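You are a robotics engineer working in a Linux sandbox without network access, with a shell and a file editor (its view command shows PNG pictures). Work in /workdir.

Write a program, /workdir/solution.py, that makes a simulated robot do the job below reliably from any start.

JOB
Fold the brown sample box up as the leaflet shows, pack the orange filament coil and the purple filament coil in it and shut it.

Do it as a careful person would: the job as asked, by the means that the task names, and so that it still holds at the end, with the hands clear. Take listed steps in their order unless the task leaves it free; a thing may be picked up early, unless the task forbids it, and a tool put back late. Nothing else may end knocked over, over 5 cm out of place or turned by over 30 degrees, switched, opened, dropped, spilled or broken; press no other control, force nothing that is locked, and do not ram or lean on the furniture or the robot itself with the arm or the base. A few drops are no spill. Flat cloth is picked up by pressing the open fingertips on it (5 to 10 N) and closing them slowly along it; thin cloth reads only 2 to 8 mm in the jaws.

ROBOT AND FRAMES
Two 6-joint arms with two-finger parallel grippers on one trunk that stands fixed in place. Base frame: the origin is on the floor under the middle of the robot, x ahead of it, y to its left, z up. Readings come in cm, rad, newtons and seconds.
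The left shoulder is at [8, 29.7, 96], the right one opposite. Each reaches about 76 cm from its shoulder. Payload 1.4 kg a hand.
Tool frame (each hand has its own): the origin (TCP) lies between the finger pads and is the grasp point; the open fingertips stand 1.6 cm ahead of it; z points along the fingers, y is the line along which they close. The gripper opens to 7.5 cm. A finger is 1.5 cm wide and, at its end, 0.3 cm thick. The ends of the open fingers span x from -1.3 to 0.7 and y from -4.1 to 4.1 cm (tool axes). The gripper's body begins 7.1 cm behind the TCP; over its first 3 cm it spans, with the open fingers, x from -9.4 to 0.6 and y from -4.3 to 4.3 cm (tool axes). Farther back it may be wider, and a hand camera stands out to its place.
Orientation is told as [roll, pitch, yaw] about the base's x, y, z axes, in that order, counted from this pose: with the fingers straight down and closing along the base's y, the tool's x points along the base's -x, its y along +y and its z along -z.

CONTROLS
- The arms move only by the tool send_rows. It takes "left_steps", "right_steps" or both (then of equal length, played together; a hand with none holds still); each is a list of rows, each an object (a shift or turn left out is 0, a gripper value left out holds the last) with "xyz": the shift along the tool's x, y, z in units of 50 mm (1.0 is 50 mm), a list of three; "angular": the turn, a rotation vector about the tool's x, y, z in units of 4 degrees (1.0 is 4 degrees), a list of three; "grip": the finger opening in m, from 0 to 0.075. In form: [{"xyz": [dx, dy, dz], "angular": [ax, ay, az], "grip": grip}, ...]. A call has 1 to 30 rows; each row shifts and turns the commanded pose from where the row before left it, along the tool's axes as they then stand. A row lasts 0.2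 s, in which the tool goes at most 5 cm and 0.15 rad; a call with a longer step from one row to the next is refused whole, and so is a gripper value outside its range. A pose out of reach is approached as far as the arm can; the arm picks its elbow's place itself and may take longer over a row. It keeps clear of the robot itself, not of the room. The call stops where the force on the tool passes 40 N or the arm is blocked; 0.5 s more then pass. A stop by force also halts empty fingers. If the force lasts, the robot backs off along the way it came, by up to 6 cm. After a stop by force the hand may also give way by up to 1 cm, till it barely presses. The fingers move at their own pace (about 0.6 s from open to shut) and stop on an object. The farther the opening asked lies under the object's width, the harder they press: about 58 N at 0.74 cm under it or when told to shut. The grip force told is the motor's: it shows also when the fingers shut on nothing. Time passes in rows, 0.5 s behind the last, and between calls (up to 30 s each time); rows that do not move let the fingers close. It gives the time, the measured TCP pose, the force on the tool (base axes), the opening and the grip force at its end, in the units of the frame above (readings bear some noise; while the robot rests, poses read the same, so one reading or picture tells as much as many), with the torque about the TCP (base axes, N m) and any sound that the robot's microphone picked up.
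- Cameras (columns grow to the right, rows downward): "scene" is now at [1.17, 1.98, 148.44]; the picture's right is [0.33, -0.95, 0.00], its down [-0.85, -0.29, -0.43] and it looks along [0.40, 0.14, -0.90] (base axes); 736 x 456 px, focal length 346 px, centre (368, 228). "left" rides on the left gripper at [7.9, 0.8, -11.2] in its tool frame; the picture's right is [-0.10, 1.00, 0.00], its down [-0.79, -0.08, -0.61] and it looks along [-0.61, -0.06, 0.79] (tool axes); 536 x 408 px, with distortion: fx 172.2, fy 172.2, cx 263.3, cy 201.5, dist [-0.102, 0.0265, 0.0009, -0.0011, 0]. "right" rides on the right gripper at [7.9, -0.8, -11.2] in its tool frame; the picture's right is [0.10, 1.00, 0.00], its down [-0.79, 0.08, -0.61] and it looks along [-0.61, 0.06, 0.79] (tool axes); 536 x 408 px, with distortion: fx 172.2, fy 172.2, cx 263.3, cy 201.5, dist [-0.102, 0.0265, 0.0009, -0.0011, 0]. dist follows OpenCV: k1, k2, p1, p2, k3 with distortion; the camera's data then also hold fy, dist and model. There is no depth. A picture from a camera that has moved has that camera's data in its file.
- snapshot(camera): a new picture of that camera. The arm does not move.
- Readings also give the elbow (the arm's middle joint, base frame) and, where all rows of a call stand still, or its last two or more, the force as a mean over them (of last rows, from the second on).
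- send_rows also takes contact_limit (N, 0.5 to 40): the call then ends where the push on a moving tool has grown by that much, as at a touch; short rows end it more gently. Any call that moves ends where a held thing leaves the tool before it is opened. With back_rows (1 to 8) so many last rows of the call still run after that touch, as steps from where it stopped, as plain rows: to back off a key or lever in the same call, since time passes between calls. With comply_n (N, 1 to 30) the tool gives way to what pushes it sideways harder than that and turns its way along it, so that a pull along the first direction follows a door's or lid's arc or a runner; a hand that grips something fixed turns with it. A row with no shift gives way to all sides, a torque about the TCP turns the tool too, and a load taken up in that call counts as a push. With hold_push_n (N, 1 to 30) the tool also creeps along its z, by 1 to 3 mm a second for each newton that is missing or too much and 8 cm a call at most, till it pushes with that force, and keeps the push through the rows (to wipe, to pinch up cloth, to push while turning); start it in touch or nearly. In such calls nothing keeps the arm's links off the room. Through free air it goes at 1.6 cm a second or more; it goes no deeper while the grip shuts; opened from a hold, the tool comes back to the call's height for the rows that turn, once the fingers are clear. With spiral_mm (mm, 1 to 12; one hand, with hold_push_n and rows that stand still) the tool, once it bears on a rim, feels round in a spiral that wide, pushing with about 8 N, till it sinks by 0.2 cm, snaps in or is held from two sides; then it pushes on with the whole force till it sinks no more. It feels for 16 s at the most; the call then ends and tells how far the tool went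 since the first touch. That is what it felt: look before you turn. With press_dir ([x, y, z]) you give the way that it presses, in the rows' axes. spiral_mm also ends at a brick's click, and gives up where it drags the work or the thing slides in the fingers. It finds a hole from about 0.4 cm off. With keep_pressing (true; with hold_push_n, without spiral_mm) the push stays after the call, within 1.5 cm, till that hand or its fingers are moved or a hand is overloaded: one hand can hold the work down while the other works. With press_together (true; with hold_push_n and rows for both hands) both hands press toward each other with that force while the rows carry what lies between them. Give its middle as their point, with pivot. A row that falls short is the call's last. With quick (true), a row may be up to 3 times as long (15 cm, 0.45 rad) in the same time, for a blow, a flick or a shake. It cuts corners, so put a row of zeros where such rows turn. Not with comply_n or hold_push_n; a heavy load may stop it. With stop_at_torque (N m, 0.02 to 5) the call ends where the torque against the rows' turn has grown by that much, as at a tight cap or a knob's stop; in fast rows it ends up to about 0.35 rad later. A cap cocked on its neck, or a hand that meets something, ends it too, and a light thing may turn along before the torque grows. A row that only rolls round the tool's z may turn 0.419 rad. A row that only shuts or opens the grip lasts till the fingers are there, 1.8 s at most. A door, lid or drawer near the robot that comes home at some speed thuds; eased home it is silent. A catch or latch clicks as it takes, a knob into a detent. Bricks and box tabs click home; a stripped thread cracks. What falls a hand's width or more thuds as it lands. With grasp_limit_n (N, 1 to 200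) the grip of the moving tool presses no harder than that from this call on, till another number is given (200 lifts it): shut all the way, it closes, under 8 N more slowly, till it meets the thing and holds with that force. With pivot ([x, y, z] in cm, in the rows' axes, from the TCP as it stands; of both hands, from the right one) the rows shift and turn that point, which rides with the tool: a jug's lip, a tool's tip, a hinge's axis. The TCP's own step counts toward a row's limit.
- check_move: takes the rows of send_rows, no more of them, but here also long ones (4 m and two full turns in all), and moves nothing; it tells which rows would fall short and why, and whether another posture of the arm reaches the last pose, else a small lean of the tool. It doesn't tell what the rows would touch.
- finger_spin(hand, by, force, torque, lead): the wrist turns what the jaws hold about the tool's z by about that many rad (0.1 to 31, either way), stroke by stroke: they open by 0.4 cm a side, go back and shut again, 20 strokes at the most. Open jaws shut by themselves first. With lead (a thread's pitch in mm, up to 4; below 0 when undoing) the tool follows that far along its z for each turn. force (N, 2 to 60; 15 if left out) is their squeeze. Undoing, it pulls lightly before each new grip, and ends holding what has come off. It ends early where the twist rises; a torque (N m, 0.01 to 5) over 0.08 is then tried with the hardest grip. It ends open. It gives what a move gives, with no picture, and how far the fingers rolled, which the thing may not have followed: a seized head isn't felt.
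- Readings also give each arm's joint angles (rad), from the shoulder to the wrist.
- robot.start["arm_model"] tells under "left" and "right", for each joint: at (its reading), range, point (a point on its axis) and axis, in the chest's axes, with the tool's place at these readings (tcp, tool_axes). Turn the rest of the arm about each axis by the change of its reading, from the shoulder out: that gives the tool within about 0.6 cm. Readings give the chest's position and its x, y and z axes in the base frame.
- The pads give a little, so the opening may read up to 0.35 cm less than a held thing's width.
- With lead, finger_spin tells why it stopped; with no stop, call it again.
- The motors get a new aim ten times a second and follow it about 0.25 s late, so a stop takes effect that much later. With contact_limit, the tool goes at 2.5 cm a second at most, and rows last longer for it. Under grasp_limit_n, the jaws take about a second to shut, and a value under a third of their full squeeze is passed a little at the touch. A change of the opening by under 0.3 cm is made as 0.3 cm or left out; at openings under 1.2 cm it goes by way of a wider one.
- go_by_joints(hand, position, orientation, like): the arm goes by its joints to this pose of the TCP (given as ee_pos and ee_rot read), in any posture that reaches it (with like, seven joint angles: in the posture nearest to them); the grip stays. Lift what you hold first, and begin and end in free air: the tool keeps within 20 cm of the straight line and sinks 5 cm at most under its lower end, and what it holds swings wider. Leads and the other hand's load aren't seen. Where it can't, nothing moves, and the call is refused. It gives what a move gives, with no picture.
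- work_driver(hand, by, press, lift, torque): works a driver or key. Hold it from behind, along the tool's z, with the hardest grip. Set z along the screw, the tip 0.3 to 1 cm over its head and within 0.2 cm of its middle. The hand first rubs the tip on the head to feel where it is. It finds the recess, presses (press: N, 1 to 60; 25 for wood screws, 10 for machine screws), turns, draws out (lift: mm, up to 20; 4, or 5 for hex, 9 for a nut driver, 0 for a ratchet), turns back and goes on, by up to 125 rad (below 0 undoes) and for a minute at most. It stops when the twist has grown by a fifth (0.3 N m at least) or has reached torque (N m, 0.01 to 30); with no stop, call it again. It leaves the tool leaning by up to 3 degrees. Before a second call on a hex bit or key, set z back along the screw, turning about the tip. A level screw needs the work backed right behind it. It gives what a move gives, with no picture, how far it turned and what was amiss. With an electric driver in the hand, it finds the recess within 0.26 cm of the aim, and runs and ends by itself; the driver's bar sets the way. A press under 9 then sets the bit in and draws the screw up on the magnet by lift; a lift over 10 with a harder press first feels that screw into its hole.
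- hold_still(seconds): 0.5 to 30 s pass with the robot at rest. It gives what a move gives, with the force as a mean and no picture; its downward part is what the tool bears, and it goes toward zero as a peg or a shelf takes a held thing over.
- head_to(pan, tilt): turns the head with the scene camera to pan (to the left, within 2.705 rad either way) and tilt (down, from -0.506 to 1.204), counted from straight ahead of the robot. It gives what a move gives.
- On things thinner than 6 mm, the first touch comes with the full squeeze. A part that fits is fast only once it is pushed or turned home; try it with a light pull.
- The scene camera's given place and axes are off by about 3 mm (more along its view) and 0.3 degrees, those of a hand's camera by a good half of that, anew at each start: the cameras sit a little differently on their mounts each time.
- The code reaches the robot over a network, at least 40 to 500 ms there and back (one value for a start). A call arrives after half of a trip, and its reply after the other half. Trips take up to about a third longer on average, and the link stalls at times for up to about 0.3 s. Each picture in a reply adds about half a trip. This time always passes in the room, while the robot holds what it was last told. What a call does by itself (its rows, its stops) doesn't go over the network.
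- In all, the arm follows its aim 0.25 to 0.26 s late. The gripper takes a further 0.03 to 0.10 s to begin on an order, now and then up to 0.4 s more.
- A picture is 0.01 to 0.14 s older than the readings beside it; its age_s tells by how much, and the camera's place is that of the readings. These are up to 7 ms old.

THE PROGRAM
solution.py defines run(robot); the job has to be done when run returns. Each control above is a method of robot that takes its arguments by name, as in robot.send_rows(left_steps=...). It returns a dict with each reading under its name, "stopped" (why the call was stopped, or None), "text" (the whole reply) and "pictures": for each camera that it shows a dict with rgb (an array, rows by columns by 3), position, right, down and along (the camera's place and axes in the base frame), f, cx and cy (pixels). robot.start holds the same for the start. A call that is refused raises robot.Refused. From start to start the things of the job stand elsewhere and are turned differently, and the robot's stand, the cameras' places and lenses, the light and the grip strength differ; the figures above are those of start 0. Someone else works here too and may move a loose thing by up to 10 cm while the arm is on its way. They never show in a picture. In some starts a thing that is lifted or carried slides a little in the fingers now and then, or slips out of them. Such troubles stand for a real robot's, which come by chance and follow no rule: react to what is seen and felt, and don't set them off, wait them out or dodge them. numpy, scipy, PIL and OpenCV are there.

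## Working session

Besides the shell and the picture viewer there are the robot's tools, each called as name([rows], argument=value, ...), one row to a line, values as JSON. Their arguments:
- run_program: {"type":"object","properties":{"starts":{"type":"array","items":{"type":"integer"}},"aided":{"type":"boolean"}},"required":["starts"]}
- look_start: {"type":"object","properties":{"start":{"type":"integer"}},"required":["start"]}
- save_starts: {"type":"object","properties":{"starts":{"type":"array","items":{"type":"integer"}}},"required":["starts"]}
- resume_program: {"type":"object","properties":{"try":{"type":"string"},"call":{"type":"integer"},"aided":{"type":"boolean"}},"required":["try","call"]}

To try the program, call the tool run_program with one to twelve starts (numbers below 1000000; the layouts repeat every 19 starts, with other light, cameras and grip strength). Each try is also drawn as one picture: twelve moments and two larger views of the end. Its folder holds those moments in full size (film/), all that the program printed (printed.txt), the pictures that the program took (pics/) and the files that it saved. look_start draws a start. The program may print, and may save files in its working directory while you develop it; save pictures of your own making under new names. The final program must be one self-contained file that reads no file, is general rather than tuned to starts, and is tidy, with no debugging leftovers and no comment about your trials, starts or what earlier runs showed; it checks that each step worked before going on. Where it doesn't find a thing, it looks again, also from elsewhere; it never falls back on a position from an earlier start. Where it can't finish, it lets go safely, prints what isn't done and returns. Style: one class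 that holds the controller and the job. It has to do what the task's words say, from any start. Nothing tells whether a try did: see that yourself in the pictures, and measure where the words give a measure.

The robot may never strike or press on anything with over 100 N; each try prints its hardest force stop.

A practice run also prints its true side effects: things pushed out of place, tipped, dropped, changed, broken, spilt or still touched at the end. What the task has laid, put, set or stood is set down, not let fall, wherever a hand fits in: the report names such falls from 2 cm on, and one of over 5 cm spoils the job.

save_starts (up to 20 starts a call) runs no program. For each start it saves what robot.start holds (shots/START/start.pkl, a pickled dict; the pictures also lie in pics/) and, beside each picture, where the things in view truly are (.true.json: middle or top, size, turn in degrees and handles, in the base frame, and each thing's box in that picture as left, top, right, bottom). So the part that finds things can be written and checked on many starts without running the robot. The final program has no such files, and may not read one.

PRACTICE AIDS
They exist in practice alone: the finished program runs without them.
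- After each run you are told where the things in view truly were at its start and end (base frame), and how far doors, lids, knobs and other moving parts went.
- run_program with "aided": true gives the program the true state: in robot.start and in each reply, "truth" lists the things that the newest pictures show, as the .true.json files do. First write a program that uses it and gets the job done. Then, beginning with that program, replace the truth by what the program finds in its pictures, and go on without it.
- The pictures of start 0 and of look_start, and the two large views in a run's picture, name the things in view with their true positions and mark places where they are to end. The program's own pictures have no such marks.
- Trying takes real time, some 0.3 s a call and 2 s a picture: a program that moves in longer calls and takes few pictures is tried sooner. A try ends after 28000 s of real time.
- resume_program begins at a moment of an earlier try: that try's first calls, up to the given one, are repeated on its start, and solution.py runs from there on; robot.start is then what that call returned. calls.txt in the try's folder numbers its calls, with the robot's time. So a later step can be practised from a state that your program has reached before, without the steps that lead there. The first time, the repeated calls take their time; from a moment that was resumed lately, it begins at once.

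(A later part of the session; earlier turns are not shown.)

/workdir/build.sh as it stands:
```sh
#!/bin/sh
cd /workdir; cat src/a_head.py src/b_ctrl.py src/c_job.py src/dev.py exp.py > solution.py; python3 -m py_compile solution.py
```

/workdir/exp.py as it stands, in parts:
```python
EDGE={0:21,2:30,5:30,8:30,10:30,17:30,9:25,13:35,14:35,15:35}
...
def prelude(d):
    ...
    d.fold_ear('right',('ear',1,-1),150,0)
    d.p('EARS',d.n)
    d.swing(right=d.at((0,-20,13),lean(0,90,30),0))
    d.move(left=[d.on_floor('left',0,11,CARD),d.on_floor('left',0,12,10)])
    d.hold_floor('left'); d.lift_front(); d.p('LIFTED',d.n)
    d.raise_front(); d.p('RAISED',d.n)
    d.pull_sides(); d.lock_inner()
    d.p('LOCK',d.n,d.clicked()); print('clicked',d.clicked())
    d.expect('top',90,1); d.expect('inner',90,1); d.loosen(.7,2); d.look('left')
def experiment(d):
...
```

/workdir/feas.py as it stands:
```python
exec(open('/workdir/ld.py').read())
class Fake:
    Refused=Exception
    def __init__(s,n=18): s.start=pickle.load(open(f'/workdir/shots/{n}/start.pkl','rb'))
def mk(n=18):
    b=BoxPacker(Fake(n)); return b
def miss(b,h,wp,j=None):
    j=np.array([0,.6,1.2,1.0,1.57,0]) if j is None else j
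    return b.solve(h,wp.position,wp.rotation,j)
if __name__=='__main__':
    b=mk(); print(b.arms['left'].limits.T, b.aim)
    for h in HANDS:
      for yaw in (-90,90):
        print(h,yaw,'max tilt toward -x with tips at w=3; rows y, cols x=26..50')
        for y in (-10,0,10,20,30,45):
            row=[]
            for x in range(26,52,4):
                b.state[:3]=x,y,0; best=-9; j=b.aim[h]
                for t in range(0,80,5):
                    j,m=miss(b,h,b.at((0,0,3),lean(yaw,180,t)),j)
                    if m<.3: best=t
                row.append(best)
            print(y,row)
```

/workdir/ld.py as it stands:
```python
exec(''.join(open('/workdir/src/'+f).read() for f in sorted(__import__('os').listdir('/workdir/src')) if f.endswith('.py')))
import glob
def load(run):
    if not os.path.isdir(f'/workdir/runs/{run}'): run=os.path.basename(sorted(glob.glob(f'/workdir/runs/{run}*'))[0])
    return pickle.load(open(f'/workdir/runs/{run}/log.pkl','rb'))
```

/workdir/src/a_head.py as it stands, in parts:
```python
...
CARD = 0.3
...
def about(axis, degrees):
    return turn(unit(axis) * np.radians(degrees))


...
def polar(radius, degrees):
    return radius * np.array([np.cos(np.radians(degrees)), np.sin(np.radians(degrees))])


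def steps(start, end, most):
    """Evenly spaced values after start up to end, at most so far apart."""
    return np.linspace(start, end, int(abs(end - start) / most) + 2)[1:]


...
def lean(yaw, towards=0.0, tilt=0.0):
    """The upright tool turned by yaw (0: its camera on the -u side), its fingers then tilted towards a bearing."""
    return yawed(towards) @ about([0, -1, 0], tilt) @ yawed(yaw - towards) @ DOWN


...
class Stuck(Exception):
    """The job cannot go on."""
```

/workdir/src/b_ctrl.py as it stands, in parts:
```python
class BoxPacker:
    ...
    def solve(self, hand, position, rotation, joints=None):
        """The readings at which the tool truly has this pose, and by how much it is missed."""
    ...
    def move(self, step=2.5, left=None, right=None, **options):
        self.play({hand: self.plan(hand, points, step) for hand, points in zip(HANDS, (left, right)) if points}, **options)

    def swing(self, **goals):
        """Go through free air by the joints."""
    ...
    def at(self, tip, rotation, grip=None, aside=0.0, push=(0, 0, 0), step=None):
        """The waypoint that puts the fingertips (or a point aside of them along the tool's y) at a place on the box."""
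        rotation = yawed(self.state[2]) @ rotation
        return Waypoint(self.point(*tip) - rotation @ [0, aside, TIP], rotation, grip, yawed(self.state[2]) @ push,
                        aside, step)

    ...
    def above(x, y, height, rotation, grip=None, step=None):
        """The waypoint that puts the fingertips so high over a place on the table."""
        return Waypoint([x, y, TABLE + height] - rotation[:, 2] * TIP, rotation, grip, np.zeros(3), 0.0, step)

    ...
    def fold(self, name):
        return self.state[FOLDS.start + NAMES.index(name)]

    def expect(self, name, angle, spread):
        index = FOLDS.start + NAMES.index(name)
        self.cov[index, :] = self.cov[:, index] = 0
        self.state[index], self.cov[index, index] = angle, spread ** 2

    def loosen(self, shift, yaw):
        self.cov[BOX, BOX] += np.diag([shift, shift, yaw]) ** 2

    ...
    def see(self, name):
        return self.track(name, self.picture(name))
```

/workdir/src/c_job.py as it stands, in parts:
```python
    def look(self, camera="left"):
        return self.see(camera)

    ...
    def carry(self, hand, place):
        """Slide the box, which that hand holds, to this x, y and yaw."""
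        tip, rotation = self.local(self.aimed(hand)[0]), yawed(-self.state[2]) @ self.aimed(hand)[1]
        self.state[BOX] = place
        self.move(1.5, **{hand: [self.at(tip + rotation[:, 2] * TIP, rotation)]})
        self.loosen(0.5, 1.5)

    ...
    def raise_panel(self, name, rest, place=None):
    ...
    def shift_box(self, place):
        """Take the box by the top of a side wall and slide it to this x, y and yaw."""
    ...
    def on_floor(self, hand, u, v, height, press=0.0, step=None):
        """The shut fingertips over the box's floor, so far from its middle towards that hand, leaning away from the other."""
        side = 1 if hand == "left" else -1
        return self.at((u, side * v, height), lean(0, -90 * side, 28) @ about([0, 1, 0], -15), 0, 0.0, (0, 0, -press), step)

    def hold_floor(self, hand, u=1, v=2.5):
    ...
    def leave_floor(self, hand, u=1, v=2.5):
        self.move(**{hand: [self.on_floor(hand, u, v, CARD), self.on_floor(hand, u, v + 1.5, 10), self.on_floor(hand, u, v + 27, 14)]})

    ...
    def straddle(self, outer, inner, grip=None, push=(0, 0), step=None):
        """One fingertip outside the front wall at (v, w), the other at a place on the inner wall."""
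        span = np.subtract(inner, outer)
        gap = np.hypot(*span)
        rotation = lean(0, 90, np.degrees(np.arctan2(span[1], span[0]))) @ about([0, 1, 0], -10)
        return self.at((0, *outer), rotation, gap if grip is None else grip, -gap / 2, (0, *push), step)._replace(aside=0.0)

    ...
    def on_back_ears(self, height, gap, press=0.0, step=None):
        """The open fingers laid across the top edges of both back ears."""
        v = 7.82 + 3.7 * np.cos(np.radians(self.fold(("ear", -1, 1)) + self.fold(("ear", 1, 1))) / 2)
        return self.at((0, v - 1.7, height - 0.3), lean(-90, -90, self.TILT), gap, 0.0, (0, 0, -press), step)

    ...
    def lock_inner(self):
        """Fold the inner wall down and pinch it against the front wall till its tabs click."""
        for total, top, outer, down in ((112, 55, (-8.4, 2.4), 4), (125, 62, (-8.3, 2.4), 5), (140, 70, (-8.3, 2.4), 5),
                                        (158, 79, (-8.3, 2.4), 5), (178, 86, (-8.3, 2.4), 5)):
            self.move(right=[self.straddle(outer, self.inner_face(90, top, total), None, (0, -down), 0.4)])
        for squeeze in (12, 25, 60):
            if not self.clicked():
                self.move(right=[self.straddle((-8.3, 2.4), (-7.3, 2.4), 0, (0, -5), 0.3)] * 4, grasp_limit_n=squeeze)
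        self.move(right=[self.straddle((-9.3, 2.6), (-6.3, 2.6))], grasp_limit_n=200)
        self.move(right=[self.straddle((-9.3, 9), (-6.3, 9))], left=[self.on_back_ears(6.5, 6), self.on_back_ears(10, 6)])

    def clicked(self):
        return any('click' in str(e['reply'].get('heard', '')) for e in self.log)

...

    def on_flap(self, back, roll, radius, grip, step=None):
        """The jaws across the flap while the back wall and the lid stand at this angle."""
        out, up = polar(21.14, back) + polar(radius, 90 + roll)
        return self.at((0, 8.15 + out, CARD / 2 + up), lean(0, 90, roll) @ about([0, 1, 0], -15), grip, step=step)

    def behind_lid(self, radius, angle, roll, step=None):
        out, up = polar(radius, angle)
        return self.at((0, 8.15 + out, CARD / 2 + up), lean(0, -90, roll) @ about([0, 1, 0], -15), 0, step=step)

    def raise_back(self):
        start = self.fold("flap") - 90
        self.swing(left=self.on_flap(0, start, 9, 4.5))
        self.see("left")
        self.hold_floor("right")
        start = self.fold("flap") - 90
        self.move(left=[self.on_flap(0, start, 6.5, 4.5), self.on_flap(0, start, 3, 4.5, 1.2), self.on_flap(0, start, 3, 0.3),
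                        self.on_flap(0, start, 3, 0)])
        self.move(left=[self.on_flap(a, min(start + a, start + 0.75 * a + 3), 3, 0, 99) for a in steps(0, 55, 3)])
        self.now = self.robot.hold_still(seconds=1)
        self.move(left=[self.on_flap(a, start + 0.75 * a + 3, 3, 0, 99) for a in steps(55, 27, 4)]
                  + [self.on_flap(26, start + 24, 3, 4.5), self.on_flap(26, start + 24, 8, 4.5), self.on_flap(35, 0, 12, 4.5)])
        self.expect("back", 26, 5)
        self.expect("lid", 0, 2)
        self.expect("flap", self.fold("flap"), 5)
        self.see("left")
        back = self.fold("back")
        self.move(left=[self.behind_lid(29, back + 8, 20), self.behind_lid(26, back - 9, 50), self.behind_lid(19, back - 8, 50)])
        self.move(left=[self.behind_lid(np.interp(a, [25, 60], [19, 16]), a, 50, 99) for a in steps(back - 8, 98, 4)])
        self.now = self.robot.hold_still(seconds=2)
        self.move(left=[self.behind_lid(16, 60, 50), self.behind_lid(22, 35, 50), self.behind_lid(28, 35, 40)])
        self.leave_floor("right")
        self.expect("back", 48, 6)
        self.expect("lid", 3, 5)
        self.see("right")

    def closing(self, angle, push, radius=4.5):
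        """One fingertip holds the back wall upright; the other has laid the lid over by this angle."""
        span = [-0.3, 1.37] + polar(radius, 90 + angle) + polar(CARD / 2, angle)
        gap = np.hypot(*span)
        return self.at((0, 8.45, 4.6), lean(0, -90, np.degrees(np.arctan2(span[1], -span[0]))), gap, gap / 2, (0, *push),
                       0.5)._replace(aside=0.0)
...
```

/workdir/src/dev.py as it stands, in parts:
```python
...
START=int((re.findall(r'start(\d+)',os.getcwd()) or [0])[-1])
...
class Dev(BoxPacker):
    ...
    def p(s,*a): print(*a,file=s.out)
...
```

```bash
cd /workdir; python3 - <<'E'
s=open('src/c_job.py').read()
a=s.index('        self.move(right=[self.straddle((-9.3, 2.6)'); b=s.index('    def clicked(self')
s=s[:a]+'''        self.move(left=[self.on_back_ears(6.5, 6), self.on_back_ears(10, 6)], grasp_limit_n=200)
        for name in ("front", "top", "inner", ("ear", -1, -1), ("ear", 1, -1), ("side", -1), ("side", 1)):
            self.expect(name, 89.5, 1)
        for side in (-1, 1):
            self.expect(("ear", side, 1), 80, 8)

    def leave_front(self):
        self.move(right=[self.straddle((-9.3, 2.6), (-6.3, 2.6)), self.straddle((-9.3, 9), (-6.3, 9))], grasp_limit_n=200)

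    def tuck_ear(self, side):
        """Sweep a back ear round and pinch it against its side wall, so that it stays at a right angle."""
        def sweeping(angle, height=4.0, grip=None, step=99):
            along, across = polar(4.2, angle)
            clear = np.interp(angle, [140, 180], [0.9, 0])
            gap = min(across + clear + 2 * CARD, 7.5)
            return self.at((side * (7.35 - across + gap / 2), 7.82 + along + 0.8, height), lean(-90, -90, 27),
                           gap if grip is None else grip, step=step)

        ear = ("ear", side, 1)
        start = self.fold(ear) - 25
        self.move(left=[sweeping(start, 9, step=2.5)])
        self.look("left")
        start = self.fold(ear) - 25
        self.move(left=[sweeping(start, 7, step=2.5), sweeping(start, step=1.2)] + [sweeping(a) for a in steps(start, 180, 6)]
                  + [sweeping(180, grip=0)] * 4)
        self.move(left=[sweeping(a) for a in steps(180, 85, 12)] + [sweeping(80, 9, step=2.5)])
        self.expect(ear, 91, 5)

'''+s[b:]
a=s.index('    def on_flap(self')
s=s[:a]+'''    def on_flap(self, back, roll, radius, grip, step=None):
        """The jaws across the flap while the back wall and the lid stand at this angle."""
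        out, up = polar(21.14, back) + polar(radius, 90 + roll)
        return self.at((0, 8.15 + out, CARD / 2 + up), lean(0, 90, roll) @ about([0, 1, 0], -15), grip, step=step)

    @staticmethod
    def lid_face(back, lid, radius, flap=None):
        """A place (v, w) on the outside of the lid or, if its fold is given, of the flap."""
        point, angle = [8.15, CARD / 2] + polar(5.82, back), back + lid
        if flap is not None:
            point, angle = point + polar(15.32, angle), angle + flap
        return point + polar(radius, angle) + polar(CARD / 2, angle - 90)

    def nudging(self, hand, place, roll, push=(0, 0), step=None):
        """The shut fingertips at (v, w), pointing towards the other hand by roll."""
        return self.at((0, *place), lean(0, -90 if hand == "left" else 90, roll) @ about([0, 1, 0], -10), 0, 0.0, (0, *push), step)

    def lift_back(self):
        """Lift the back wall and the lid by the flap, so that they stay up a little."""
        self.swing(left=self.on_flap(0, self.fold("flap") - 90, 9, 4.5))
        self.look("left")
        self.hold_floor("right", 1, -2)
        start = self.fold("flap") - 90
        self.move(left=[self.on_flap(0, start, 6.5, 4.5), self.on_flap(0, start, 3, 4.5, 1.2), self.on_flap(0, start, 3, 0.3),
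                        self.on_flap(0, start, 3, 0)])
        self.move(left=[self.on_flap(a, start + 0.9 * a, 3, 0, 99) for a in steps(0, 62, 3)])
        self.move(left=[self.on_flap(a, start + 0.9 * a, 3, 0, 99) for a in steps(62, 31, 4)]
                  + [self.on_flap(30, start + 28, 3, 4.5), self.on_flap(30, start + 28, 8, 4.5), self.on_flap(30, 0, 11, 4.5)])
        self.expect("back", 28, 5)
        self.expect("lid", 2, 3)
        self.look("left")

    def raise_back(self):
        back, lid = self.fold("back"), self.fold("lid")
        self.move(left=[self.nudging("left", self.lid_face(back + 12, lid, 24), 20, step=3),
                        self.nudging("left", self.lid_face(back - 7, lid, 21), 52), self.nudging("left", self.lid_face(back - 7, lid, 13), 52)])
        self.move(left=[self.nudging("left", self.lid_face(a, lid + 4, np.interp(a, [30, 70], [13, 7])), 52, (-1.5, 0), 99)
                        for a in np.r_[steps(back - 7, 93, 4), 93, 93]])
        self.move(left=[self.nudging("left", self.lid_face(a, lid, radius), 52) for a, radius in ((65, 7), (45, 11), (32, 17))])
        self.leave_floor("right", 1, -2)
        self.expect("back", 46, 5)
        self.expect("lid", 5, 5)
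        self.look("right")

    def close_lid(self):
        back, lid = self.fold("back"), self.fold("lid")
        self.swing(right=self.nudging("right", (-15, 10), 45))
        self.look("right")
        self.move(right=[self.nudging("right", (-11, 4.6), 52), self.nudging("right", (-8.6, 4.6), 52, step=0.7)])
        self.move(left=[self.nudging("left", self.lid_face(back - 12, lid, 12), 58), self.nudging("left", self.lid_face(back - 10, lid, 6.5), 62)])
        for back, lid, radius, roll, force, dip in ((back, lid, 6, 62, 1, 0), (65, 12, 5, 62, 2, 5), (78, 15, 4.6, 60, 3, 10),
                                                    (90, 20, 4.5, 56, 4, 20), (90, 34, 4.5, 52, 5, 30), (90, 48, 4.5, 47, 5, 42),
                                                    (90, 60, 4.5, 42, 5.5, 55)):
            self.move(left=[self.nudging("left", self.lid_face(back, lid, radius), roll, -polar(force, dip), 0.6)],
                      right=[self.nudging("right", (-8.55, 4.6), 52, (0.4 * polar(force, dip)[0], 0))])
        self.move(right=[self.nudging("right", (-12.5, 5.5), 52), self.nudging("right", (-14, 13), 52)])
        self.expect("back", 89, 1.5)
        self.expect("lid", 60, 6)
        self.loosen(0.8, 2)
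        self.look("right")
        self.p("GUIDE", self.n)
        lid, flap = self.fold("lid"), self.fold("flap")
        self.move(right=[self.nudging("right", self.lid_face(90, lid, 3.3, flap - 25), 52), self.nudging("right", self.lid_face(90, lid, 3.3, flap), 52, step=0.7)])
        for lid, flap, push in ((66, 80, (1, -2)), (67, 95, (3, -2)), (67, 112, (4, -1)), (72, 110, (4, -2)), (76, 104, (3, -4))):
            self.move(right=[self.nudging("right", self.lid_face(90, lid, 3.3, flap), 52, push, 0.5)],
                      left=[self.nudging("left", self.lid_face(90, lid, 4.5), 42, -polar(6, 55), 0.6)])
        self.move(left=[self.nudging("left", self.lid_face(90, 79, 4.5), 38, -polar(9, 65), 0.6)])
        self.move(right=[self.nudging("right", (-10, 7.5), 52), self.nudging("right", (-10, 12), 40), self.nudging("right", (-5, 12), 30)])
        self.move(right=[self.nudging("right", self.lid_face(90, 77, 13), 30), self.nudging("right", self.lid_face(90, 90, 13.5), 30, (0, -4), 0.5)],
                  left=[self.nudging("left", self.lid_face(90, 90, 4.5), 35, -polar(6, 60), 0.3)])
        self.move(right=[self.nudging("right", self.lid_face(90, 90, 13.5), 30, (0, -10))])
        self.now = self.robot.hold_still(seconds=3)
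        self.move(left=[self.nudging("left", self.lid_face(90, 90, 4.5), 35), self.nudging("left", (7, 13), 30)])
        self.move(right=[self.nudging("right", self.lid_face(90, 90, 13.5), 30), self.nudging("right", (-5.5, 8), 30, step=0.5)])
        self.move(right=[self.nudging("right", (-14, 14), 30)])

    # ---- the coils ----

    def pack(self, centre, level):
        """Take a coil by its wall and set it down in the box."""
        bearing = np.degrees(np.arctan2(centre[1] + 30, centre[0] - 6))
        wall = centre - polar(4.55, bearing + 90)
        for pitch in (15, 25, 35, 45):
            rotation = lean(bearing) @ about([0, 1, 0], -pitch)
            if max(self.solve("right", *self.above(*wall, height, rotation)[:2])[1] for height in (0.5, 7)) < 0.1:
                break
        self.swing(right=self.above(*wall, 8, rotation, 5.5))
        self.move(right=[self.above(*wall, 3, rotation), self.above(*wall, 0.35, rotation, step=1)])
        self.move(right=[self.above(*wall, 0.35, rotation, 0)] * 7, grasp_limit_n=25)
        self.move(right=[self.above(*wall, 2, rotation, step=1), self.above(*wall, 11, rotation)])
        rotation, floor = lean(0) @ about([0, 1, 0], -pitch), CARD + 1.7 * level + 0.35
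        self.swing(right=self.at((0, -3.9, 11), rotation))
        self.look("right")
        self.move(right=[self.at((0, -3.9, 7), rotation), self.at((0, -3.9, floor), rotation, step=1)])
        self.move(right=[self.at((0, -3.9, floor), rotation, 2.6)] * 3 + [self.at((0, -3.7, 10), rotation, step=1.5)], grasp_limit_n=200)
'''
open('src/c_job.py','w').write(s)
s=open('exp.py').read()
s=s[:s.index("    d.expect('top',90,1)")]+'''    if not d.clicked(): d.leave_front(); raise Stuck('no click')
    for side in (-1,1): d.tuck_ear(side)
    d.swing(left=d.at((0,16,12),lean(0),0))
    d.carry('right',(X,10,0)); d.leave_front(); d.swing(right=d.at((0,-24,14),lean(0),0))
    d.p('TUCKED',d.n)
def lidwork(d,W):
    d.raise_panel('flap',60)
    for s in (-1,1): d.raise_panel(('wing',s),W)
    d.p('WINGS',d.n)
    d.shift_box((max(38,d.X-4),6,0)); d.look()
    d.lift_back(); d.raise_back()
    d.p('BACK',d.n)
    for k,c in enumerate(('orange','purple')): d.pack(np.array(d.T[c+' filament coil']['centre'][:2]),k)
    d.p('PACKED',d.n)
    d.close_lid(); d.now=d.robot.hold_still(seconds=5); d.see('scene'); d.p('END')
def experiment(d):
    d.use_truth=True; d.TILT=55; d.X=max(38,EDGE.get(START%19,0)+8.5)
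    prelude(d); lidwork(d,{12:90,16:84}.get(START,90))
'''
open('exp.py','w').write(s)
E
./build.sh; cat > f6.py <<'E'
exec(open('/workdir/feas.py').read().split("if __name__")[0])
b=mk()
def seq(h,wps,j):
    o=[]
    for w in wps:
        j,m=miss(b,h,w,j); o.append(round(float(m),1))
    return o
for X,Y in ((38,6),(39.5,6),(38,9)):
    b.state[:3]=X,Y,0; j=np.array([0,.6,1.2,1.0,1.57,0])
    print(X,Y,'flap',seq('left',[b.on_flap(a,-30+.9*a,3,0) for a in (0,20,40,62,75,90)]+[b.on_flap(30,0,11,0)],j))
    print(' behind',seq('left',[b.nudging('left',b.lid_face(40,2,24),20),b.nudging('left',b.lid_face(21,2,21),52),b.nudging('left',b.lid_face(21,2,13),52),b.nudging('left',b.lid_face(60,6,9),52),b.nudging('left',b.lid_face(93,6,7),52),b.nudging('left',b.lid_face(32,6,17),52),b.nudging('left',b.lid_face(36,6,6.5),62),b.nudging('left',b.lid_face(90,90,4.5),35)],j))
    j=np.array([.6,.6,1.2,1.0,1.57,0])
    print(' R',seq('right',[b.on_floor('right',1,-2,.3),b.on_floor('right',1,-.5,10),b.nudging('right',(-14,13),52),b.nudging('right',(-5,12),30),b.at((0,-3.9,11),lean(0)@about([0,1,0],-15)),b.at((0,-3.9,1),lean(0)@about([0,1,0],-45))],j))
for c in ((68,-10),(61,-4),(66,-15),(25,-18),(32,1)):
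    c=np.array(c,float); be=np.degrees(np.arctan2(c[1]+30,c[0]-6)); w=c-polar(4.55,be+90)
    print(c,[seq('right',[b.above(*w,h,lean(be)@about([0,1,0],-p)) for h in (.5,7,11)],np.array([.6,.6,1.2,1.0,1.57,0])) for p in (15,25,35,45)])
E
python3 f6.py
```

```text
38 6 flap [0.0, 0.0, 0.0, 0.0, 0.3, 3.3, 0.0]
 behind [0.0, 0.0, 0.0, 0.0, 0.0, 0.0, 0.0, 0.0]
 R [0.0, 0.0, 0.0, 0.0, 0.0, 0.0]
39.5 6 flap [0.0, 0.0, 0.0, 0.0, 0.4, 3.3, 0.0]
 behind [0.0, 0.0, 0.0, 0.0, 0.0, 0.0, 0.0, 0.0]
 R [0.0, 0.0, 0.0, 0.0, 0.0, 0.0]
38 9 flap [0.0, 0.0, 0.0, 0.0, 0.0, 2.6, 0.0]
 behind [0.0, 0.0, 0.0, 0.0, 0.0, 0.0, 0.0, 0.0]
 R [0.0, 0.0, 0.0, 0.0, 0.0, 0.0]
[ 68. -10.] [[4.3, 4.7, 5.0], [2.4, 2.7, 3.0], [0.4, 0.7, 1.1], [0.0, 0.0, 0.0]]
[61. -4.] [[2.4, 2.8, 3.2], [0.4, 0.8, 1.2], [0.0, 0.0, 0.0], [0.0, 0.0, 0.0]]
[ 66. -15.] [[2.8, 3.2, 3.6], [0.9, 1.2, 1.6], [0.0, 0.0, 0.0], [0.0, 0.0, 0.0]]
[ 25. -18.] [[0.0, 0.0, 0.0], [0.0, 0.0, 0.0], [0.0, 0.0, 0.0], [1.6, 0.3, 0.0]]
[32.  1.] [[0.0, 0.0, 0.0], [0.0, 0.0, 0.0], [0.0, 0.0, 0.0], [0.0, 0.0, 0.0]]
```

run_program(starts=[12,16,2,13,35], aided=true)

```text
start 12: the program ran to its end; ended at 410 s after 178 calls; force stops 0; side effects: sample box front is still touched; sample box inner is still touched; picture: runs/056_start12/film.png
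truly, at the start (base frame, cm): brown sample box middle [36.4, 14.1, 74.2], turned -5.0 degrees; orange filament coil middle [32.3, -21.4, 74.8], turned 78.0 degrees; brown sample box inside top [36.4, 14.3, 74.3], turned -5.0 degrees; purple filament coil middle [61.8, -16.3, 74.8], turned -154.0 degrees; brown sample box left side middle [25.9, 15.0, 74.2], turned to -0.0 degrees (shut 90.0, open 0.0); brown sample box left front ear middle [25.0, 4.3, 74.2], turned to 0.0 degrees (shut 90.0, open 0.0); brown sample box front wall middle [35.5, 3.1, 74.2], turned to 0.0 degrees (shut 90.0, open 0.0); brown sample box wall top middle [35.2, -0.1, 74.2], turned to -0.0 degrees (shut 90.0, open 0.0); brown sample box inner wall middle [35.0, -3.3, 74.2], turned to -0.0 degrees (shut 90.0, open 0.0); brown sample box left back ear middle [26.8, 25.7, 74.2], turned to -0.0 degrees (shut 90.0, open 0.0); brown sample box back wall middle [37.3, 25.2, 74.2], turned to -0.1 degrees (shut 90.0, open 0.0); brown sample box right side middle [46.9, 13.3, 74.2], turned to -0.0 degrees (shut 90.0, open 0.0); brown sample box right front ear middle [46.0, 2.5, 74.2], turned to 0.0 degrees (shut 90.0, open 0.0); brown sample box right back ear middle [47.8, 24.0, 74.2], turned to -0.0 degrees (shut 90.0, open 0.0); brown sample box lid middle [38.2, 35.7, 74.2], turned to 0.0 degrees (shut 90.0, open 0.0); brown sample box left lid wing middle [28.8, 36.8, 74.2], turned to -0.0 degrees (shut 90.0, open 0.0)
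truly, at the end (base frame, cm): brown sample box middle [38.9, 6.6, 80.0], turned 3.0 degrees; orange filament coil middle [32.3, -21.4, 74.8], turned 78.0 degrees; brown sample box inside top [38.9, 6.8, 80.1], turned 3.0 degrees; purple filament coil middle [61.8, -16.3, 74.8], turned -154.0 degrees; brown sample box front wall middle [39.3, -0.9, 84.3], turned to 88.8 degrees (shut 90.0, open 0.0); brown sample box inner wall middle [39.2, 0.8, 84.7], turned to 105.5 degrees (shut 90.0, open 0.0); brown sample box wall top middle [39.3, -0.2, 87.3], turned to 51.7 degrees (shut 90.0, open 0.0); brown sample box left front ear middle [34.5, -0.8, 84.4], turned to 89.5 degrees (shut 90.0, open 0.0); brown sample box right front ear middle [44.1, -0.3, 84.3], turned to 89.5 degrees (shut 90.0, open 0.0); brown sample box right back ear middle [43.7, 16.7, 81.3], turned to 58.0 degrees (shut 90.0, open 0.0); brown sample box left back ear middle [33.3, 15.8, 81.4], turned to 64.4 degrees (shut 90.0, open 0.0); brown sample box back wall middle [38.3, 17.5, 78.0], turned to 0.1 degrees (shut 90.0, open 0.0); brown sample box left side middle [31.1, 6.7, 82.9], turned to 87.7 degrees (shut 90.0, open 0.0); brown sample box right side middle [46.6, 7.6, 82.8], turned to 87.7 degrees (shut 90.0, open 0.0); brown sample box lid middle [37.8, 27.9, 76.3], turned to 0.5 degrees (shut 90.0, open 0.0); brown sample box right lid wing middle [47.2, 28.8, 76.2], turned to 0.5 degrees (shut 90.0, open 0.0)
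truly, parts that move: brown sample box left side turns from 90 (shut) to 0 (open) degrees: -0 at the start, -0 to 143.6 on the way, 87.7 at the end; brown sample box left front ear turns from 90 (shut) to 0 (open) degrees: 0 at the start, -19.5 to 151.1 on the way, 89.5 at the end; brown sample box front wall turns from 90 (shut) to 0 (open) degrees: 0 at the start, -1.2 to 93.1 on the way, 88.8 at the end; brown sample box wall top turns from 90 (shut) to 0 (open) degrees: -0 at the start, -0.6 to 91 on the way, 51.7 at the end; brown sample box inner wall turns from 90 (shut) to 0 (open) degrees: -0 at the start, -0 to 118.2 on the way, 105.5 at the end; brown sample box left back ear turns from 90 (shut) to 0 (open) degrees: -0 at the start, -19.4 to 159.2 on the way, 64.4 at the end; brown sample box back wall turns from 90 (shut) to 0 (open) degrees: -0.1 at the start, -1.3 to 3.1 on the way, 0.1 at the end; brown sample box right side turns from 90 (shut) to 0 (open) degrees: -0 at the start, -0 to 139.7 on the way, 87.7 at the end
clicked False
EXCEPTION

start 16: the program ran to its end; ended at 467 s after 205 calls; force stops 0; side effects: sample box front is still touched; sample box inner is still touched; picture: runs/056_start16/film.png
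truly, at the start (base frame, cm): brown sample box middle [38.9, 18.0, 74.1], turned 15.0 degrees; orange filament coil middle [33.9, -20.4, 74.8], turned -92.0 degrees; brown sample box inside top [38.9, 18.2, 74.3], turned 15.0 degrees; purple filament coil middle [50.0, -16.6, 74.8], turned 62.0 degrees; brown sample box left side middle [28.7, 15.3, 74.1], turned to -0.0 degrees (shut 90.0, open 0.0); brown sample box left front ear middle [31.5, 4.9, 74.1], turned to -0.0 degrees (shut 90.0, open 0.0); brown sample box left back ear middle [26.0, 25.7, 74.1], turned to 0.0 degrees (shut 90.0, open 0.0); brown sample box front wall middle [41.7, 7.3, 74.1], turned to -0.0 degrees (shut 90.0, open 0.0); brown sample box back wall middle [36.1, 28.7, 74.1], turned to -0.0 degrees (shut 90.0, open 0.0); brown sample box wall top middle [42.6, 4.2, 74.1], turned to -0.0 degrees (shut 90.0, open 0.0); brown sample box inner wall middle [43.4, 1.1, 74.1], turned to -0.0 degrees (shut 90.0, open 0.0); brown sample box right side middle [49.1, 20.7, 74.1], turned to -0.0 degrees (shut 90.0, open 0.0); brown sample box right front ear middle [51.9, 10.3, 74.1], turned to -0.0 degrees (shut 90.0, open 0.0); brown sample box right back ear middle [46.4, 31.1, 74.1], turned to 0.0 degrees (shut 90.0, open 0.0); brown sample box left lid wing middle [24.2, 36.9, 74.1], turned to 0.0 degrees (shut 90.0, open 0.0); brown sample box lid middle [33.4, 38.9, 74.1], turned to -0.0 degrees (shut 90.0, open 0.0)
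truly, at the end (base frame, cm): brown sample box middle [39.4, 6.6, 79.7], turned 6.0 degrees; orange filament coil middle [33.9, -20.4, 74.8], turned -92.0 degrees; brown sample box inside top [39.4, 6.8, 79.8], turned 6.0 degrees; purple filament coil middle [50.0, -16.6, 74.8], turned 62.0 degrees; brown sample box inner wall middle [40.0, 0.9, 84.5], turned to 104.7 degrees (shut 90.0, open 0.0); brown sample box front wall middle [40.2, -0.8, 84.2], turned to 88.3 degrees (shut 90.0, open 0.0); brown sample box wall top middle [40.1, -0.1, 87.2], turned to 51.9 degrees (shut 90.0, open 0.0); brown sample box left front ear middle [35.5, -0.9, 84.0], turned to 89.5 degrees (shut 90.0, open 0.0); brown sample box right front ear middle [44.8, 0.0, 84.0], turned to 89.5 degrees (shut 90.0, open 0.0); brown sample box left back ear middle [33.5, 15.5, 80.8], turned to 64.5 degrees (shut 90.0, open 0.0); brown sample box right back ear middle [43.4, 16.6, 80.8], turned to 64.5 degrees (shut 90.0, open 0.0); brown sample box back wall middle [38.3, 17.5, 77.6], turned to 1.2 degrees (shut 90.0, open 0.0); brown sample box left side middle [31.8, 6.4, 82.6], turned to 90.5 degrees (shut 90.0, open 0.0); brown sample box right side middle [46.9, 8.0, 82.6], turned to 90.4 degrees (shut 90.0, open 0.0); brown sample box lid middle [37.2, 27.8, 76.0], turned to 1.6 degrees (shut 90.0, open 0.0); brown sample box left lid wing middle [27.8, 27.2, 75.9], turned to 0.2 degrees (shut 90.0, open 0.0)
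truly, parts that move: brown sample box left side turns from 90 (shut) to 0 (open) degrees: -0 at the start, -0 to 145 on the way, 90.5 at the end; brown sample box left front ear turns from 90 (shut) to 0 (open) degrees: -0 at the start, -23 to 150.7 on the way, 89.5 at the end; brown sample box left back ear turns from 90 (shut) to 0 (open) degrees: 0 at the start, -23 to 158.6 on the way, 64.5 at the end; brown sample box front wall turns from 90 (shut) to 0 (open) degrees: -0 at the start, -1.7 to 91.1 on the way, 88.3 at the end; brown sample box back wall turns from 90 (shut) to 0 (open) degrees: -0 at the start, -0.8 to 7.2 on the way, 1.2 at the end; brown sample box wall top turns from 90 (shut) to 0 (open) degrees: -0 at the start, -0.6 to 90.4 on the way, 51.9 at the end; brown sample box inner wall turns from 90 (shut) to 0 (open) degrees: -0 at the start, -0 to 118.4 on the way, 104.7 at the end; brown sample box right side turns from 90 (shut) to 0 (open) degrees: -0 at the start, -0 to 139.6 on the way, 90.4 at the end
clicked False
EXCEPTION

start 2: the program ran to its end; ended at 86 s after 33 calls; force stops 1, the hardest at 40 N; side effects: sample box roll is still touched; sample box inner is still touched; picture: runs/056_start2/film.png
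truly, at the start (base frame, cm): brown sample box middle [43.1, 3.7, 74.1], turned -8.0 degrees; orange filament coil middle [42.2, -23.3, 74.8], turned -42.0 degrees; brown sample box inside top [43.1, 3.9, 74.3], turned -8.0 degrees; purple filament coil middle [64.9, -17.3, 74.8], turned 81.0 degrees; brown sample box left back ear middle [34.2, 15.8, 74.1], turned to 0.0 degrees (shut 90.0, open 0.0); brown sample box left side middle [32.7, 5.2, 74.1], turned to -0.0 degrees (shut 90.0, open 0.0); brown sample box back wall middle [44.7, 14.7, 74.1], turned to -0.0 degrees (shut 90.0, open 0.0); brown sample box left lid wing middle [36.8, 26.8, 74.1], turned to 0.0 degrees (shut 90.0, open 0.0); brown sample box left front ear middle [31.2, -5.5, 74.1], turned to -0.0 degrees (shut 90.0, open 0.0); brown sample box inner wall middle [40.7, -13.6, 74.1], turned to -0.0 degrees (shut 90.0, open 0.0); brown sample box lid middle [46.1, 25.1, 74.1], turned to 0.0 degrees (shut 90.0, open 0.0); brown sample box wall top middle [41.1, -10.5, 74.1], turned to -0.0 degrees (shut 90.0, open 0.0); brown sample box front wall middle [41.6, -7.3, 74.1], turned to -0.0 degrees (shut 90.0, open 0.0); brown sample box right back ear middle [55.1, 12.9, 74.1], turned to 0.0 degrees (shut 90.0, open 0.0); brown sample box right side middle [53.6, 2.2, 74.1], turned to -0.0 degrees (shut 90.0, open 0.0); brown sample box right lid wing middle [55.5, 24.2, 74.1], turned to 0.0 degrees (shut 90.0, open 0.0)
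truly, at the end (base frame, cm): brown sample box middle [39.6, 18.3, 74.2], turned -3.0 degrees; orange filament coil middle [42.2, -23.3, 74.8], turned -42.0 degrees; brown sample box inside top [39.6, 18.5, 74.3], turned -3.0 degrees; purple filament coil middle [64.9, -17.3, 74.8], turned 81.0 degrees; brown sample box inner wall middle [38.9, 3.7, 77.1], turned to 86.1 degrees (shut 90.0, open 0.0); brown sample box wall top middle [38.9, 4.0, 74.2], turned to 4.1 degrees (shut 90.0, open 0.0); brown sample box front wall middle [39.1, 7.2, 74.1], turned to -0.1 degrees (shut 90.0, open 0.0); brown sample box left front ear middle [28.5, 8.1, 74.2], turned to 0.1 degrees (shut 90.0, open 0.0); brown sample box right front ear middle [49.6, 7.0, 74.2], turned to 0.2 degrees (shut 90.0, open 0.0); brown sample box left side middle [29.1, 18.8, 74.2], turned to 0.1 degrees (shut 90.0, open 0.0); brown sample box right side middle [50.2, 17.8, 74.2], turned to 0.3 degrees (shut 90.0, open 0.0); brown sample box back wall middle [40.2, 29.4, 74.2], turned to -0.0 degrees (shut 90.0, open 0.0); brown sample box left back ear middle [29.6, 29.6, 74.2], turned to 0.1 degrees (shut 90.0, open 0.0); brown sample box right back ear middle [50.7, 28.5, 74.2], turned to 0.2 degrees (shut 90.0, open 0.0); brown sample box lid middle [40.7, 39.9, 74.2], turned to 0.0 degrees (shut 90.0, open 0.0); brown sample box left lid wing middle [31.3, 40.7, 74.2], turned to 0.8 degrees (shut 90.0, open 0.0)
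truly, parts that move: brown sample box left back ear turns from 90 (shut) to 0 (open) degrees: 0 at the start, 0 to 0.1 on the way, 0.1 at the end; brown sample box left side turns from 90 (shut) to 0 (open) degrees: -0 at the start, -0 to 0.2 on the way, 0.1 at the end; brown sample box back wall turns from 90 (shut) to 0 (open) degrees: -0 at the start, -0 to 0.1 on the way, -0 at the end; brown sample box left lid wing turns from 90 (shut) to 0 (open) degrees: 0 at the start, 0 to 0.8 on the way, 0.8 at the end; brown sample box left front ear turns from 90 (shut) to 0 (open) degrees: -0 at the start, -0 to 0.1 on the way, 0.1 at the end; brown sample box inner wall turns from 90 (shut) to 0 (open) degrees: -0 at the start, -0 to 86.3 on the way, 86.1 at the end; brown sample box lid turns from 90 (shut) to 0 (open) degrees: 0 at the start, 0 to 0 on the way, 0 at the end; brown sample box wall top turns from 90 (shut) to 0 (open) degrees: -0 at the start, -0.7 to 4.1 on the way, 4.1 at the end
EXCEPTION

start 13: the program ran to its end; ended at 458 s after 191 calls; force stops 0; side effects: sample box front is still touched; sample box inner is still touched; picture: runs/056_start13/film.png
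truly, at the start (base frame, cm): brown sample box middle [51.3, 15.1, 74.1], turned 33.0 degrees; orange filament coil middle [48.6, -16.8, 74.8], turned -157.0 degrees; brown sample box inside top [51.2, 15.3, 74.3], turned 33.0 degrees; purple filament coil middle [65.6, -14.6, 74.8], turned -63.0 degrees; brown sample box left back ear middle [36.6, 18.4, 74.1], turned to 0.0 degrees (shut 90.0, open 0.0); brown sample box left lid wing middle [31.5, 28.4, 74.1], turned to 0.0 degrees (shut 90.0, open 0.0); brown sample box back wall middle [45.3, 24.4, 74.1], turned to -0.0 degrees (shut 90.0, open 0.0); brown sample box left side middle [42.4, 9.4, 74.1], turned to -0.0 degrees (shut 90.0, open 0.0); brown sample box lid middle [39.6, 33.3, 74.1], turned to -0.0 degrees (shut 90.0, open 0.0); brown sample box lid flap middle [34.1, 41.7, 74.1], turned to 0.0 degrees (shut 90.0, open 0.0); brown sample box right back ear middle [54.3, 29.9, 74.1], turned to 0.0 degrees (shut 90.0, open 0.0); brown sample box right lid wing middle [47.3, 38.7, 74.1], turned to 0.0 degrees (shut 90.0, open 0.0); brown sample box left front ear middle [48.3, 0.4, 74.1], turned to -0.0 degrees (shut 90.0, open 0.0); brown sample box right side middle [60.2, 20.9, 74.1], turned to -0.0 degrees (shut 90.0, open 0.0); brown sample box front wall middle [57.3, 5.8, 74.1], turned to -0.0 degrees (shut 90.0, open 0.0); brown sample box wall top middle [59.1, 3.1, 74.1], turned to -0.0 degrees (shut 90.0, open 0.0)
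truly, at the end (base frame, cm): brown sample box middle [39.4, 6.4, 79.9], turned 0.0 degrees; orange filament coil middle [48.6, -16.8, 74.8], turned -157.0 degrees; brown sample box inside top [39.4, 6.6, 80.0], turned 0.0 degrees; purple filament coil middle [65.6, -14.6, 74.8], turned -63.0 degrees; brown sample box inner wall middle [39.4, 0.7, 84.8], turned to 102.9 degrees (shut 90.0, open 0.0); brown sample box front wall middle [39.4, -1.0, 84.5], turned to 88.3 degrees (shut 90.0, open 0.0); brown sample box wall top middle [39.4, -0.2, 87.5], turned to 53.9 degrees (shut 90.0, open 0.0); brown sample box left front ear middle [34.6, -0.6, 84.4], turned to 89.5 degrees (shut 90.0, open 0.0); brown sample box right front ear middle [44.1, -0.6, 84.4], turned to 89.5 degrees (shut 90.0, open 0.0); brown sample box left back ear middle [34.0, 16.5, 80.8], turned to 51.5 degrees (shut 90.0, open 0.0); brown sample box right back ear middle [44.5, 15.9, 80.9], turned to 64.4 degrees (shut 90.0, open 0.0); brown sample box back wall middle [39.4, 17.3, 77.7], turned to 1.6 degrees (shut 90.0, open 0.0); brown sample box left side middle [31.7, 7.1, 82.8], turned to 89.1 degrees (shut 90.0, open 0.0); brown sample box right side middle [47.1, 7.0, 82.8], turned to 89.1 degrees (shut 90.0, open 0.0); brown sample box lid middle [39.5, 27.7, 76.0], turned to 1.8 degrees (shut 90.0, open 0.0); brown sample box left lid wing middle [30.0, 28.1, 76.0], turned to 0.1 degrees (shut 90.0, open 0.0)
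truly, parts that move: brown sample box left back ear turns from 90 (shut) to 0 (open) degrees: 0 at the start, -10.6 to 158.9 on the way, 51.5 at the end; brown sample box left lid wing turns from 90 (shut) to 0 (open) degrees: 0 at the start, 0 to 0.2 on the way, 0.1 at the end; brown sample box back wall turns from 90 (shut) to 0 (open) degrees: -0 at the start, -0.9 to 2.3 on the way, 1.6 at the end; brown sample box left side turns from 90 (shut) to 0 (open) degrees: -0 at the start, -0 to 139.9 on the way, 89.1 at the end; brown sample box lid turns from 90 (shut) to 0 (open) degrees: -0 at the start, -0.2 to 4.6 on the way, 1.8 at the end; brown sample box lid flap turns from 90 (shut) to 0 (open) degrees: 0 at the start, 0 to 0 on the way, 0 at the end; brown sample box right back ear turns from 90 (shut) to 0 (open) degrees: 0 at the start, -9.1 to 159.1 on the way, 64.4 at the end; brown sample box right lid wing turns from 90 (shut) to 0 (open) degrees: 0 at the start, 0 to 0.4 on the way, 0.4 at the end
clicked False
EXCEPTION

start 35: the program ran to its end; ended at 82 s after 41 calls; force stops 1, the hardest at 40 N; side effects: sample box inner is still touched; picture: runs/056_start35/film.png
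truly, at the start (base frame, cm): brown sample box middle [38.9, 18.0, 74.1], turned 15.0 degrees; orange filament coil middle [33.9, -20.4, 74.8], turned -92.0 degrees; brown sample box inside top [38.9, 18.2, 74.3], turned 15.0 degrees; purple filament coil middle [50.0, -16.6, 74.8], turned 62.0 degrees; brown sample box left side middle [28.7, 15.3, 74.1], turned to -0.0 degrees (shut 90.0, open 0.0); brown sample box back wall middle [36.1, 28.7, 74.1], turned to -0.0 degrees (shut 90.0, open 0.0); brown sample box left back ear middle [26.0, 25.7, 74.1], turned to 0.0 degrees (shut 90.0, open 0.0); brown sample box right side middle [49.1, 20.7, 74.1], turned to -0.0 degrees (shut 90.0, open 0.0); brown sample box front wall middle [41.7, 7.3, 74.1], turned to -0.0 degrees (shut 90.0, open 0.0); brown sample box left front ear middle [31.5, 4.9, 74.1], turned to -0.0 degrees (shut 90.0, open 0.0); brown sample box right back ear middle [46.4, 31.1, 74.1], turned to 0.0 degrees (shut 90.0, open 0.0); brown sample box lid middle [33.4, 38.9, 74.1], turned to -0.0 degrees (shut 90.0, open 0.0); brown sample box left lid wing middle [24.2, 36.9, 74.1], turned to 0.0 degrees (shut 90.0, open 0.0); brown sample box wall top middle [42.6, 4.2, 74.1], turned to -0.0 degrees (shut 90.0, open 0.0); brown sample box right front ear middle [51.9, 10.3, 74.1], turned to -0.0 degrees (shut 90.0, open 0.0); brown sample box inner wall middle [43.4, 1.1, 74.1], turned to -0.0 degrees (shut 90.0, open 0.0)
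truly, at the end (base frame, cm): brown sample box middle [37.9, 21.9, 74.2], turned 4.0 degrees; orange filament coil middle [33.9, -20.4, 74.8], turned -92.0 degrees; brown sample box inside top [37.9, 22.1, 74.3], turned 4.0 degrees; purple filament coil middle [50.0, -16.6, 74.8], turned 62.0 degrees; brown sample box inner wall middle [39.2, 5.4, 76.3], turned to 47.9 degrees (shut 90.0, open 0.0); brown sample box wall top middle [39.0, 7.6, 74.1], turned to -0.4 degrees (shut 90.0, open 0.0); brown sample box front wall middle [38.7, 10.9, 74.2], turned to -0.1 degrees (shut 90.0, open 0.0); brown sample box left front ear middle [28.2, 10.4, 74.2], turned to 0.1 degrees (shut 90.0, open 0.0); brown sample box right front ear middle [49.2, 12.0, 74.2], turned to 0.1 degrees (shut 90.0, open 0.0); brown sample box left side middle [27.4, 21.1, 74.2], turned to 0.1 degrees (shut 90.0, open 0.0); brown sample box right side middle [48.5, 22.7, 74.2], turned to 0.2 degrees (shut 90.0, open 0.0); brown sample box back wall middle [37.1, 33.0, 74.2], turned to 0.0 degrees (shut 90.0, open 0.0); brown sample box left back ear middle [26.6, 31.9, 74.2], turned to 0.2 degrees (shut 90.0, open 0.0); brown sample box right back ear middle [47.6, 33.4, 74.2], turned to 0.2 degrees (shut 90.0, open 0.0); brown sample box lid middle [36.3, 43.5, 74.2], turned to 0.0 degrees (shut 90.0, open 0.0); brown sample box left lid wing middle [26.9, 43.1, 74.2], turned to 0.1 degrees (shut 90.0, open 0.0)
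truly, parts that move: brown sample box left side turns from 90 (shut) to 0 (open) degrees: -0 at the start, -0 to 0.2 on the way, 0.1 at the end; brown sample box back wall turns from 90 (shut) to 0 (open) degrees: -0 at the start, -0 to -0 on the way, 0 at the end; brown sample box left back ear turns from 90 (shut) to 0 (open) degrees: 0 at the start, 0 to 0.2 on the way, 0.2 at the end; brown sample box right side turns from 90 (shut) to 0 (open) degrees: -0 at the start, -0 to 0.2 on the way, 0.2 at the end; brown sample box front wall turns from 90 (shut) to 0 (open) degrees: -0 at the start, -0.2 to -0 on the way, -0.1 at the end; brown sample box left front ear turns from 90 (shut) to 0 (open) degrees: -0 at the start, -0 to 0.1 on the way, 0.1 at the end; brown sample box right back ear turns from 90 (shut) to 0 (open) degrees: 0 at the start, 0 to 0.2 on the way, 0.2 at the end; brown sample box lid turns from 90 (shut) to 0 (open) degrees: -0 at the start, -0 to -0 on the way, 0 at the end
EXCEPTION
```

```bash
cd /workdir; cat > st.sh <<'E'
for r in runs/$1*; do echo == $r; grep -B1 -E "^[A-Z]{3,} ?" $r/trace.txt | grep -v '^--' | sed 's/.*TRUE//; s/^#.* g[0-9.]* //' | paste - - | cut -c1-190; grep -A40 Traceback $r/trace.txt | grep -E "in [a-z_]+$|^<|Error" | sed 's/.*, in //' | tr '\n' ' ' | cut -c1-300; grep -i "click" $r/trace.txt | cut -c1-100; done
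E
sh st.sh 056
```

```text
== runs/056_start12
inner=29 | box(38.2,18.3,0)	PRIED 32
 top=16 inner=27 | box(38.4,16.1,0.4)	CREASED 51
 top=18 inner=29 Sn=81 EnF=-6? EnB=-6 Sf=80 | box(38.7,16.0,-4.6)	SIDES 112
 top=16 inner=28 Sn=82? EnF=79 EnB=82 Sf=80 EfF=77 EfB=82 | box(38.9,8.4,2.2)	EARS 148
front=42 top=21 inner=31 Sn=79 EnF=79 EnB=82 Sf=76 EfF=77 EfB=82 | box(39.1,8.3,2.2)	LIFTED 159
front=91 top=17 inner=60 Sn=77 EnF=94 EnB=82 Sf=76 EfF=99 EfB=82 | box(39.1,8.3,2.2)	RAISED 163
front=90 top=62 inner=118 Sn=88 EnF=90 EnB=64 Sf=89 EfF=90 EfB=58 | box(38.8,8.0,4.2)	LOCK 177 False
run experiment prelude <run_path>.Stuck: no click 
    if not d.clicked(): d.leave_front(); raise Stuck('no click')
<run_path>.Stuck: no click
== runs/056_start13
 inner=35 | box(43.5,18.4,1.1)	PRIED 43
 top=17 inner=27 | box(43.1,16.3,0.7)	CREASED 60
 top=20 inner=29 Sn=78 Sf=79 | box(39.8,16.4,2.2)	SIDES 126
 top=17 inner=29 Sn=80 EnF=78 EnB=82 Sf=80 EfF=76 EfB=82 | box(39.4,8.4,-0.4)	EARS 162
front=38 top=24 inner=32 Sn=76 EnF=78 EnB=82 Sf=75 EfF=76 EfB=82 | box(39.4,8.5,0.4)	LIFTED 173
front=93 top=20 inner=54 Sn=76 EnF=101 EnB=82 Sf=76 EfF=103 EfB=81 | box(39.4,8.5,0)	RAISED 177
front=90 top=62 inner=118 Sn=90 EnF=90 EnB=51 Sf=90 EfF=90 EfB=64 | box(39.5,7.9,0)	LOCK 190 False
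run experiment prelude <run_path>.Stuck: no click 
    if not d.clicked(): d.leave_front(); raise Stuck('no click')
<run_path>.Stuck: no click
== runs/056_start16
inner=29 | box(38.6,18.5,5.8)	PRIED 46
 top=16 inner=29 | box(37.7,16.2,0.7)	CREASED 65
 top=18 inner=31 Sn=82 EnF=-8 EnB=-8 Sf=80 | box(37.1,15.9,-0.4)	SIDES 140
 top=16 inner=30 Sn=83? EnF=78 EnB=82 Sf=80 EfF=80 EfB=82 | box(39.1,8.3,5.8)	EARS 176
front=39 top=20 inner=32 Sn=79 EnF=78 EnB=82 Sf=78 EfF=80 EfB=82 | box(39.1,8.3,5.6)	LIFTED 187
front=91 top=17 inner=68 Sn=78 EnF=93 EnB=82 Sf=77 EfF=96 EfB=82 | box(39.1,8.3,5.6)	RAISED 191
front=90 top=62 inner=118 Sn=91 EnF=90 EnB=64 Sf=92 EfF=90 EfB=64 | box(39.4,8.0,6.3)	LOCK 204 False
run experiment prelude <run_path>.Stuck: no click 
    if not d.clicked(): d.leave_front(); raise Stuck('no click')
<run_path>.Stuck: no click
== runs/056_start2
inner=30 | box(39.3,17.6,-2.9)	PRIED 32
run experiment prelude crease_top move play play play <run_path>.Halted: stopped in row 29 (left hand): the force on the tool passed its limit at 40 N (the readings are from after the stop); the commanded pose is now the measured one 
== runs/056_start35
inner=28 | box(38.4,19.1,4.2)	PRIED 39
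run experiment prelude crease_top move play play play <run_path>.Halted: stopped in row 17 (left hand): the force on the tool passed its limit at 40 N (the readings are from after the stop); the commanded pose is now the measured one 
```

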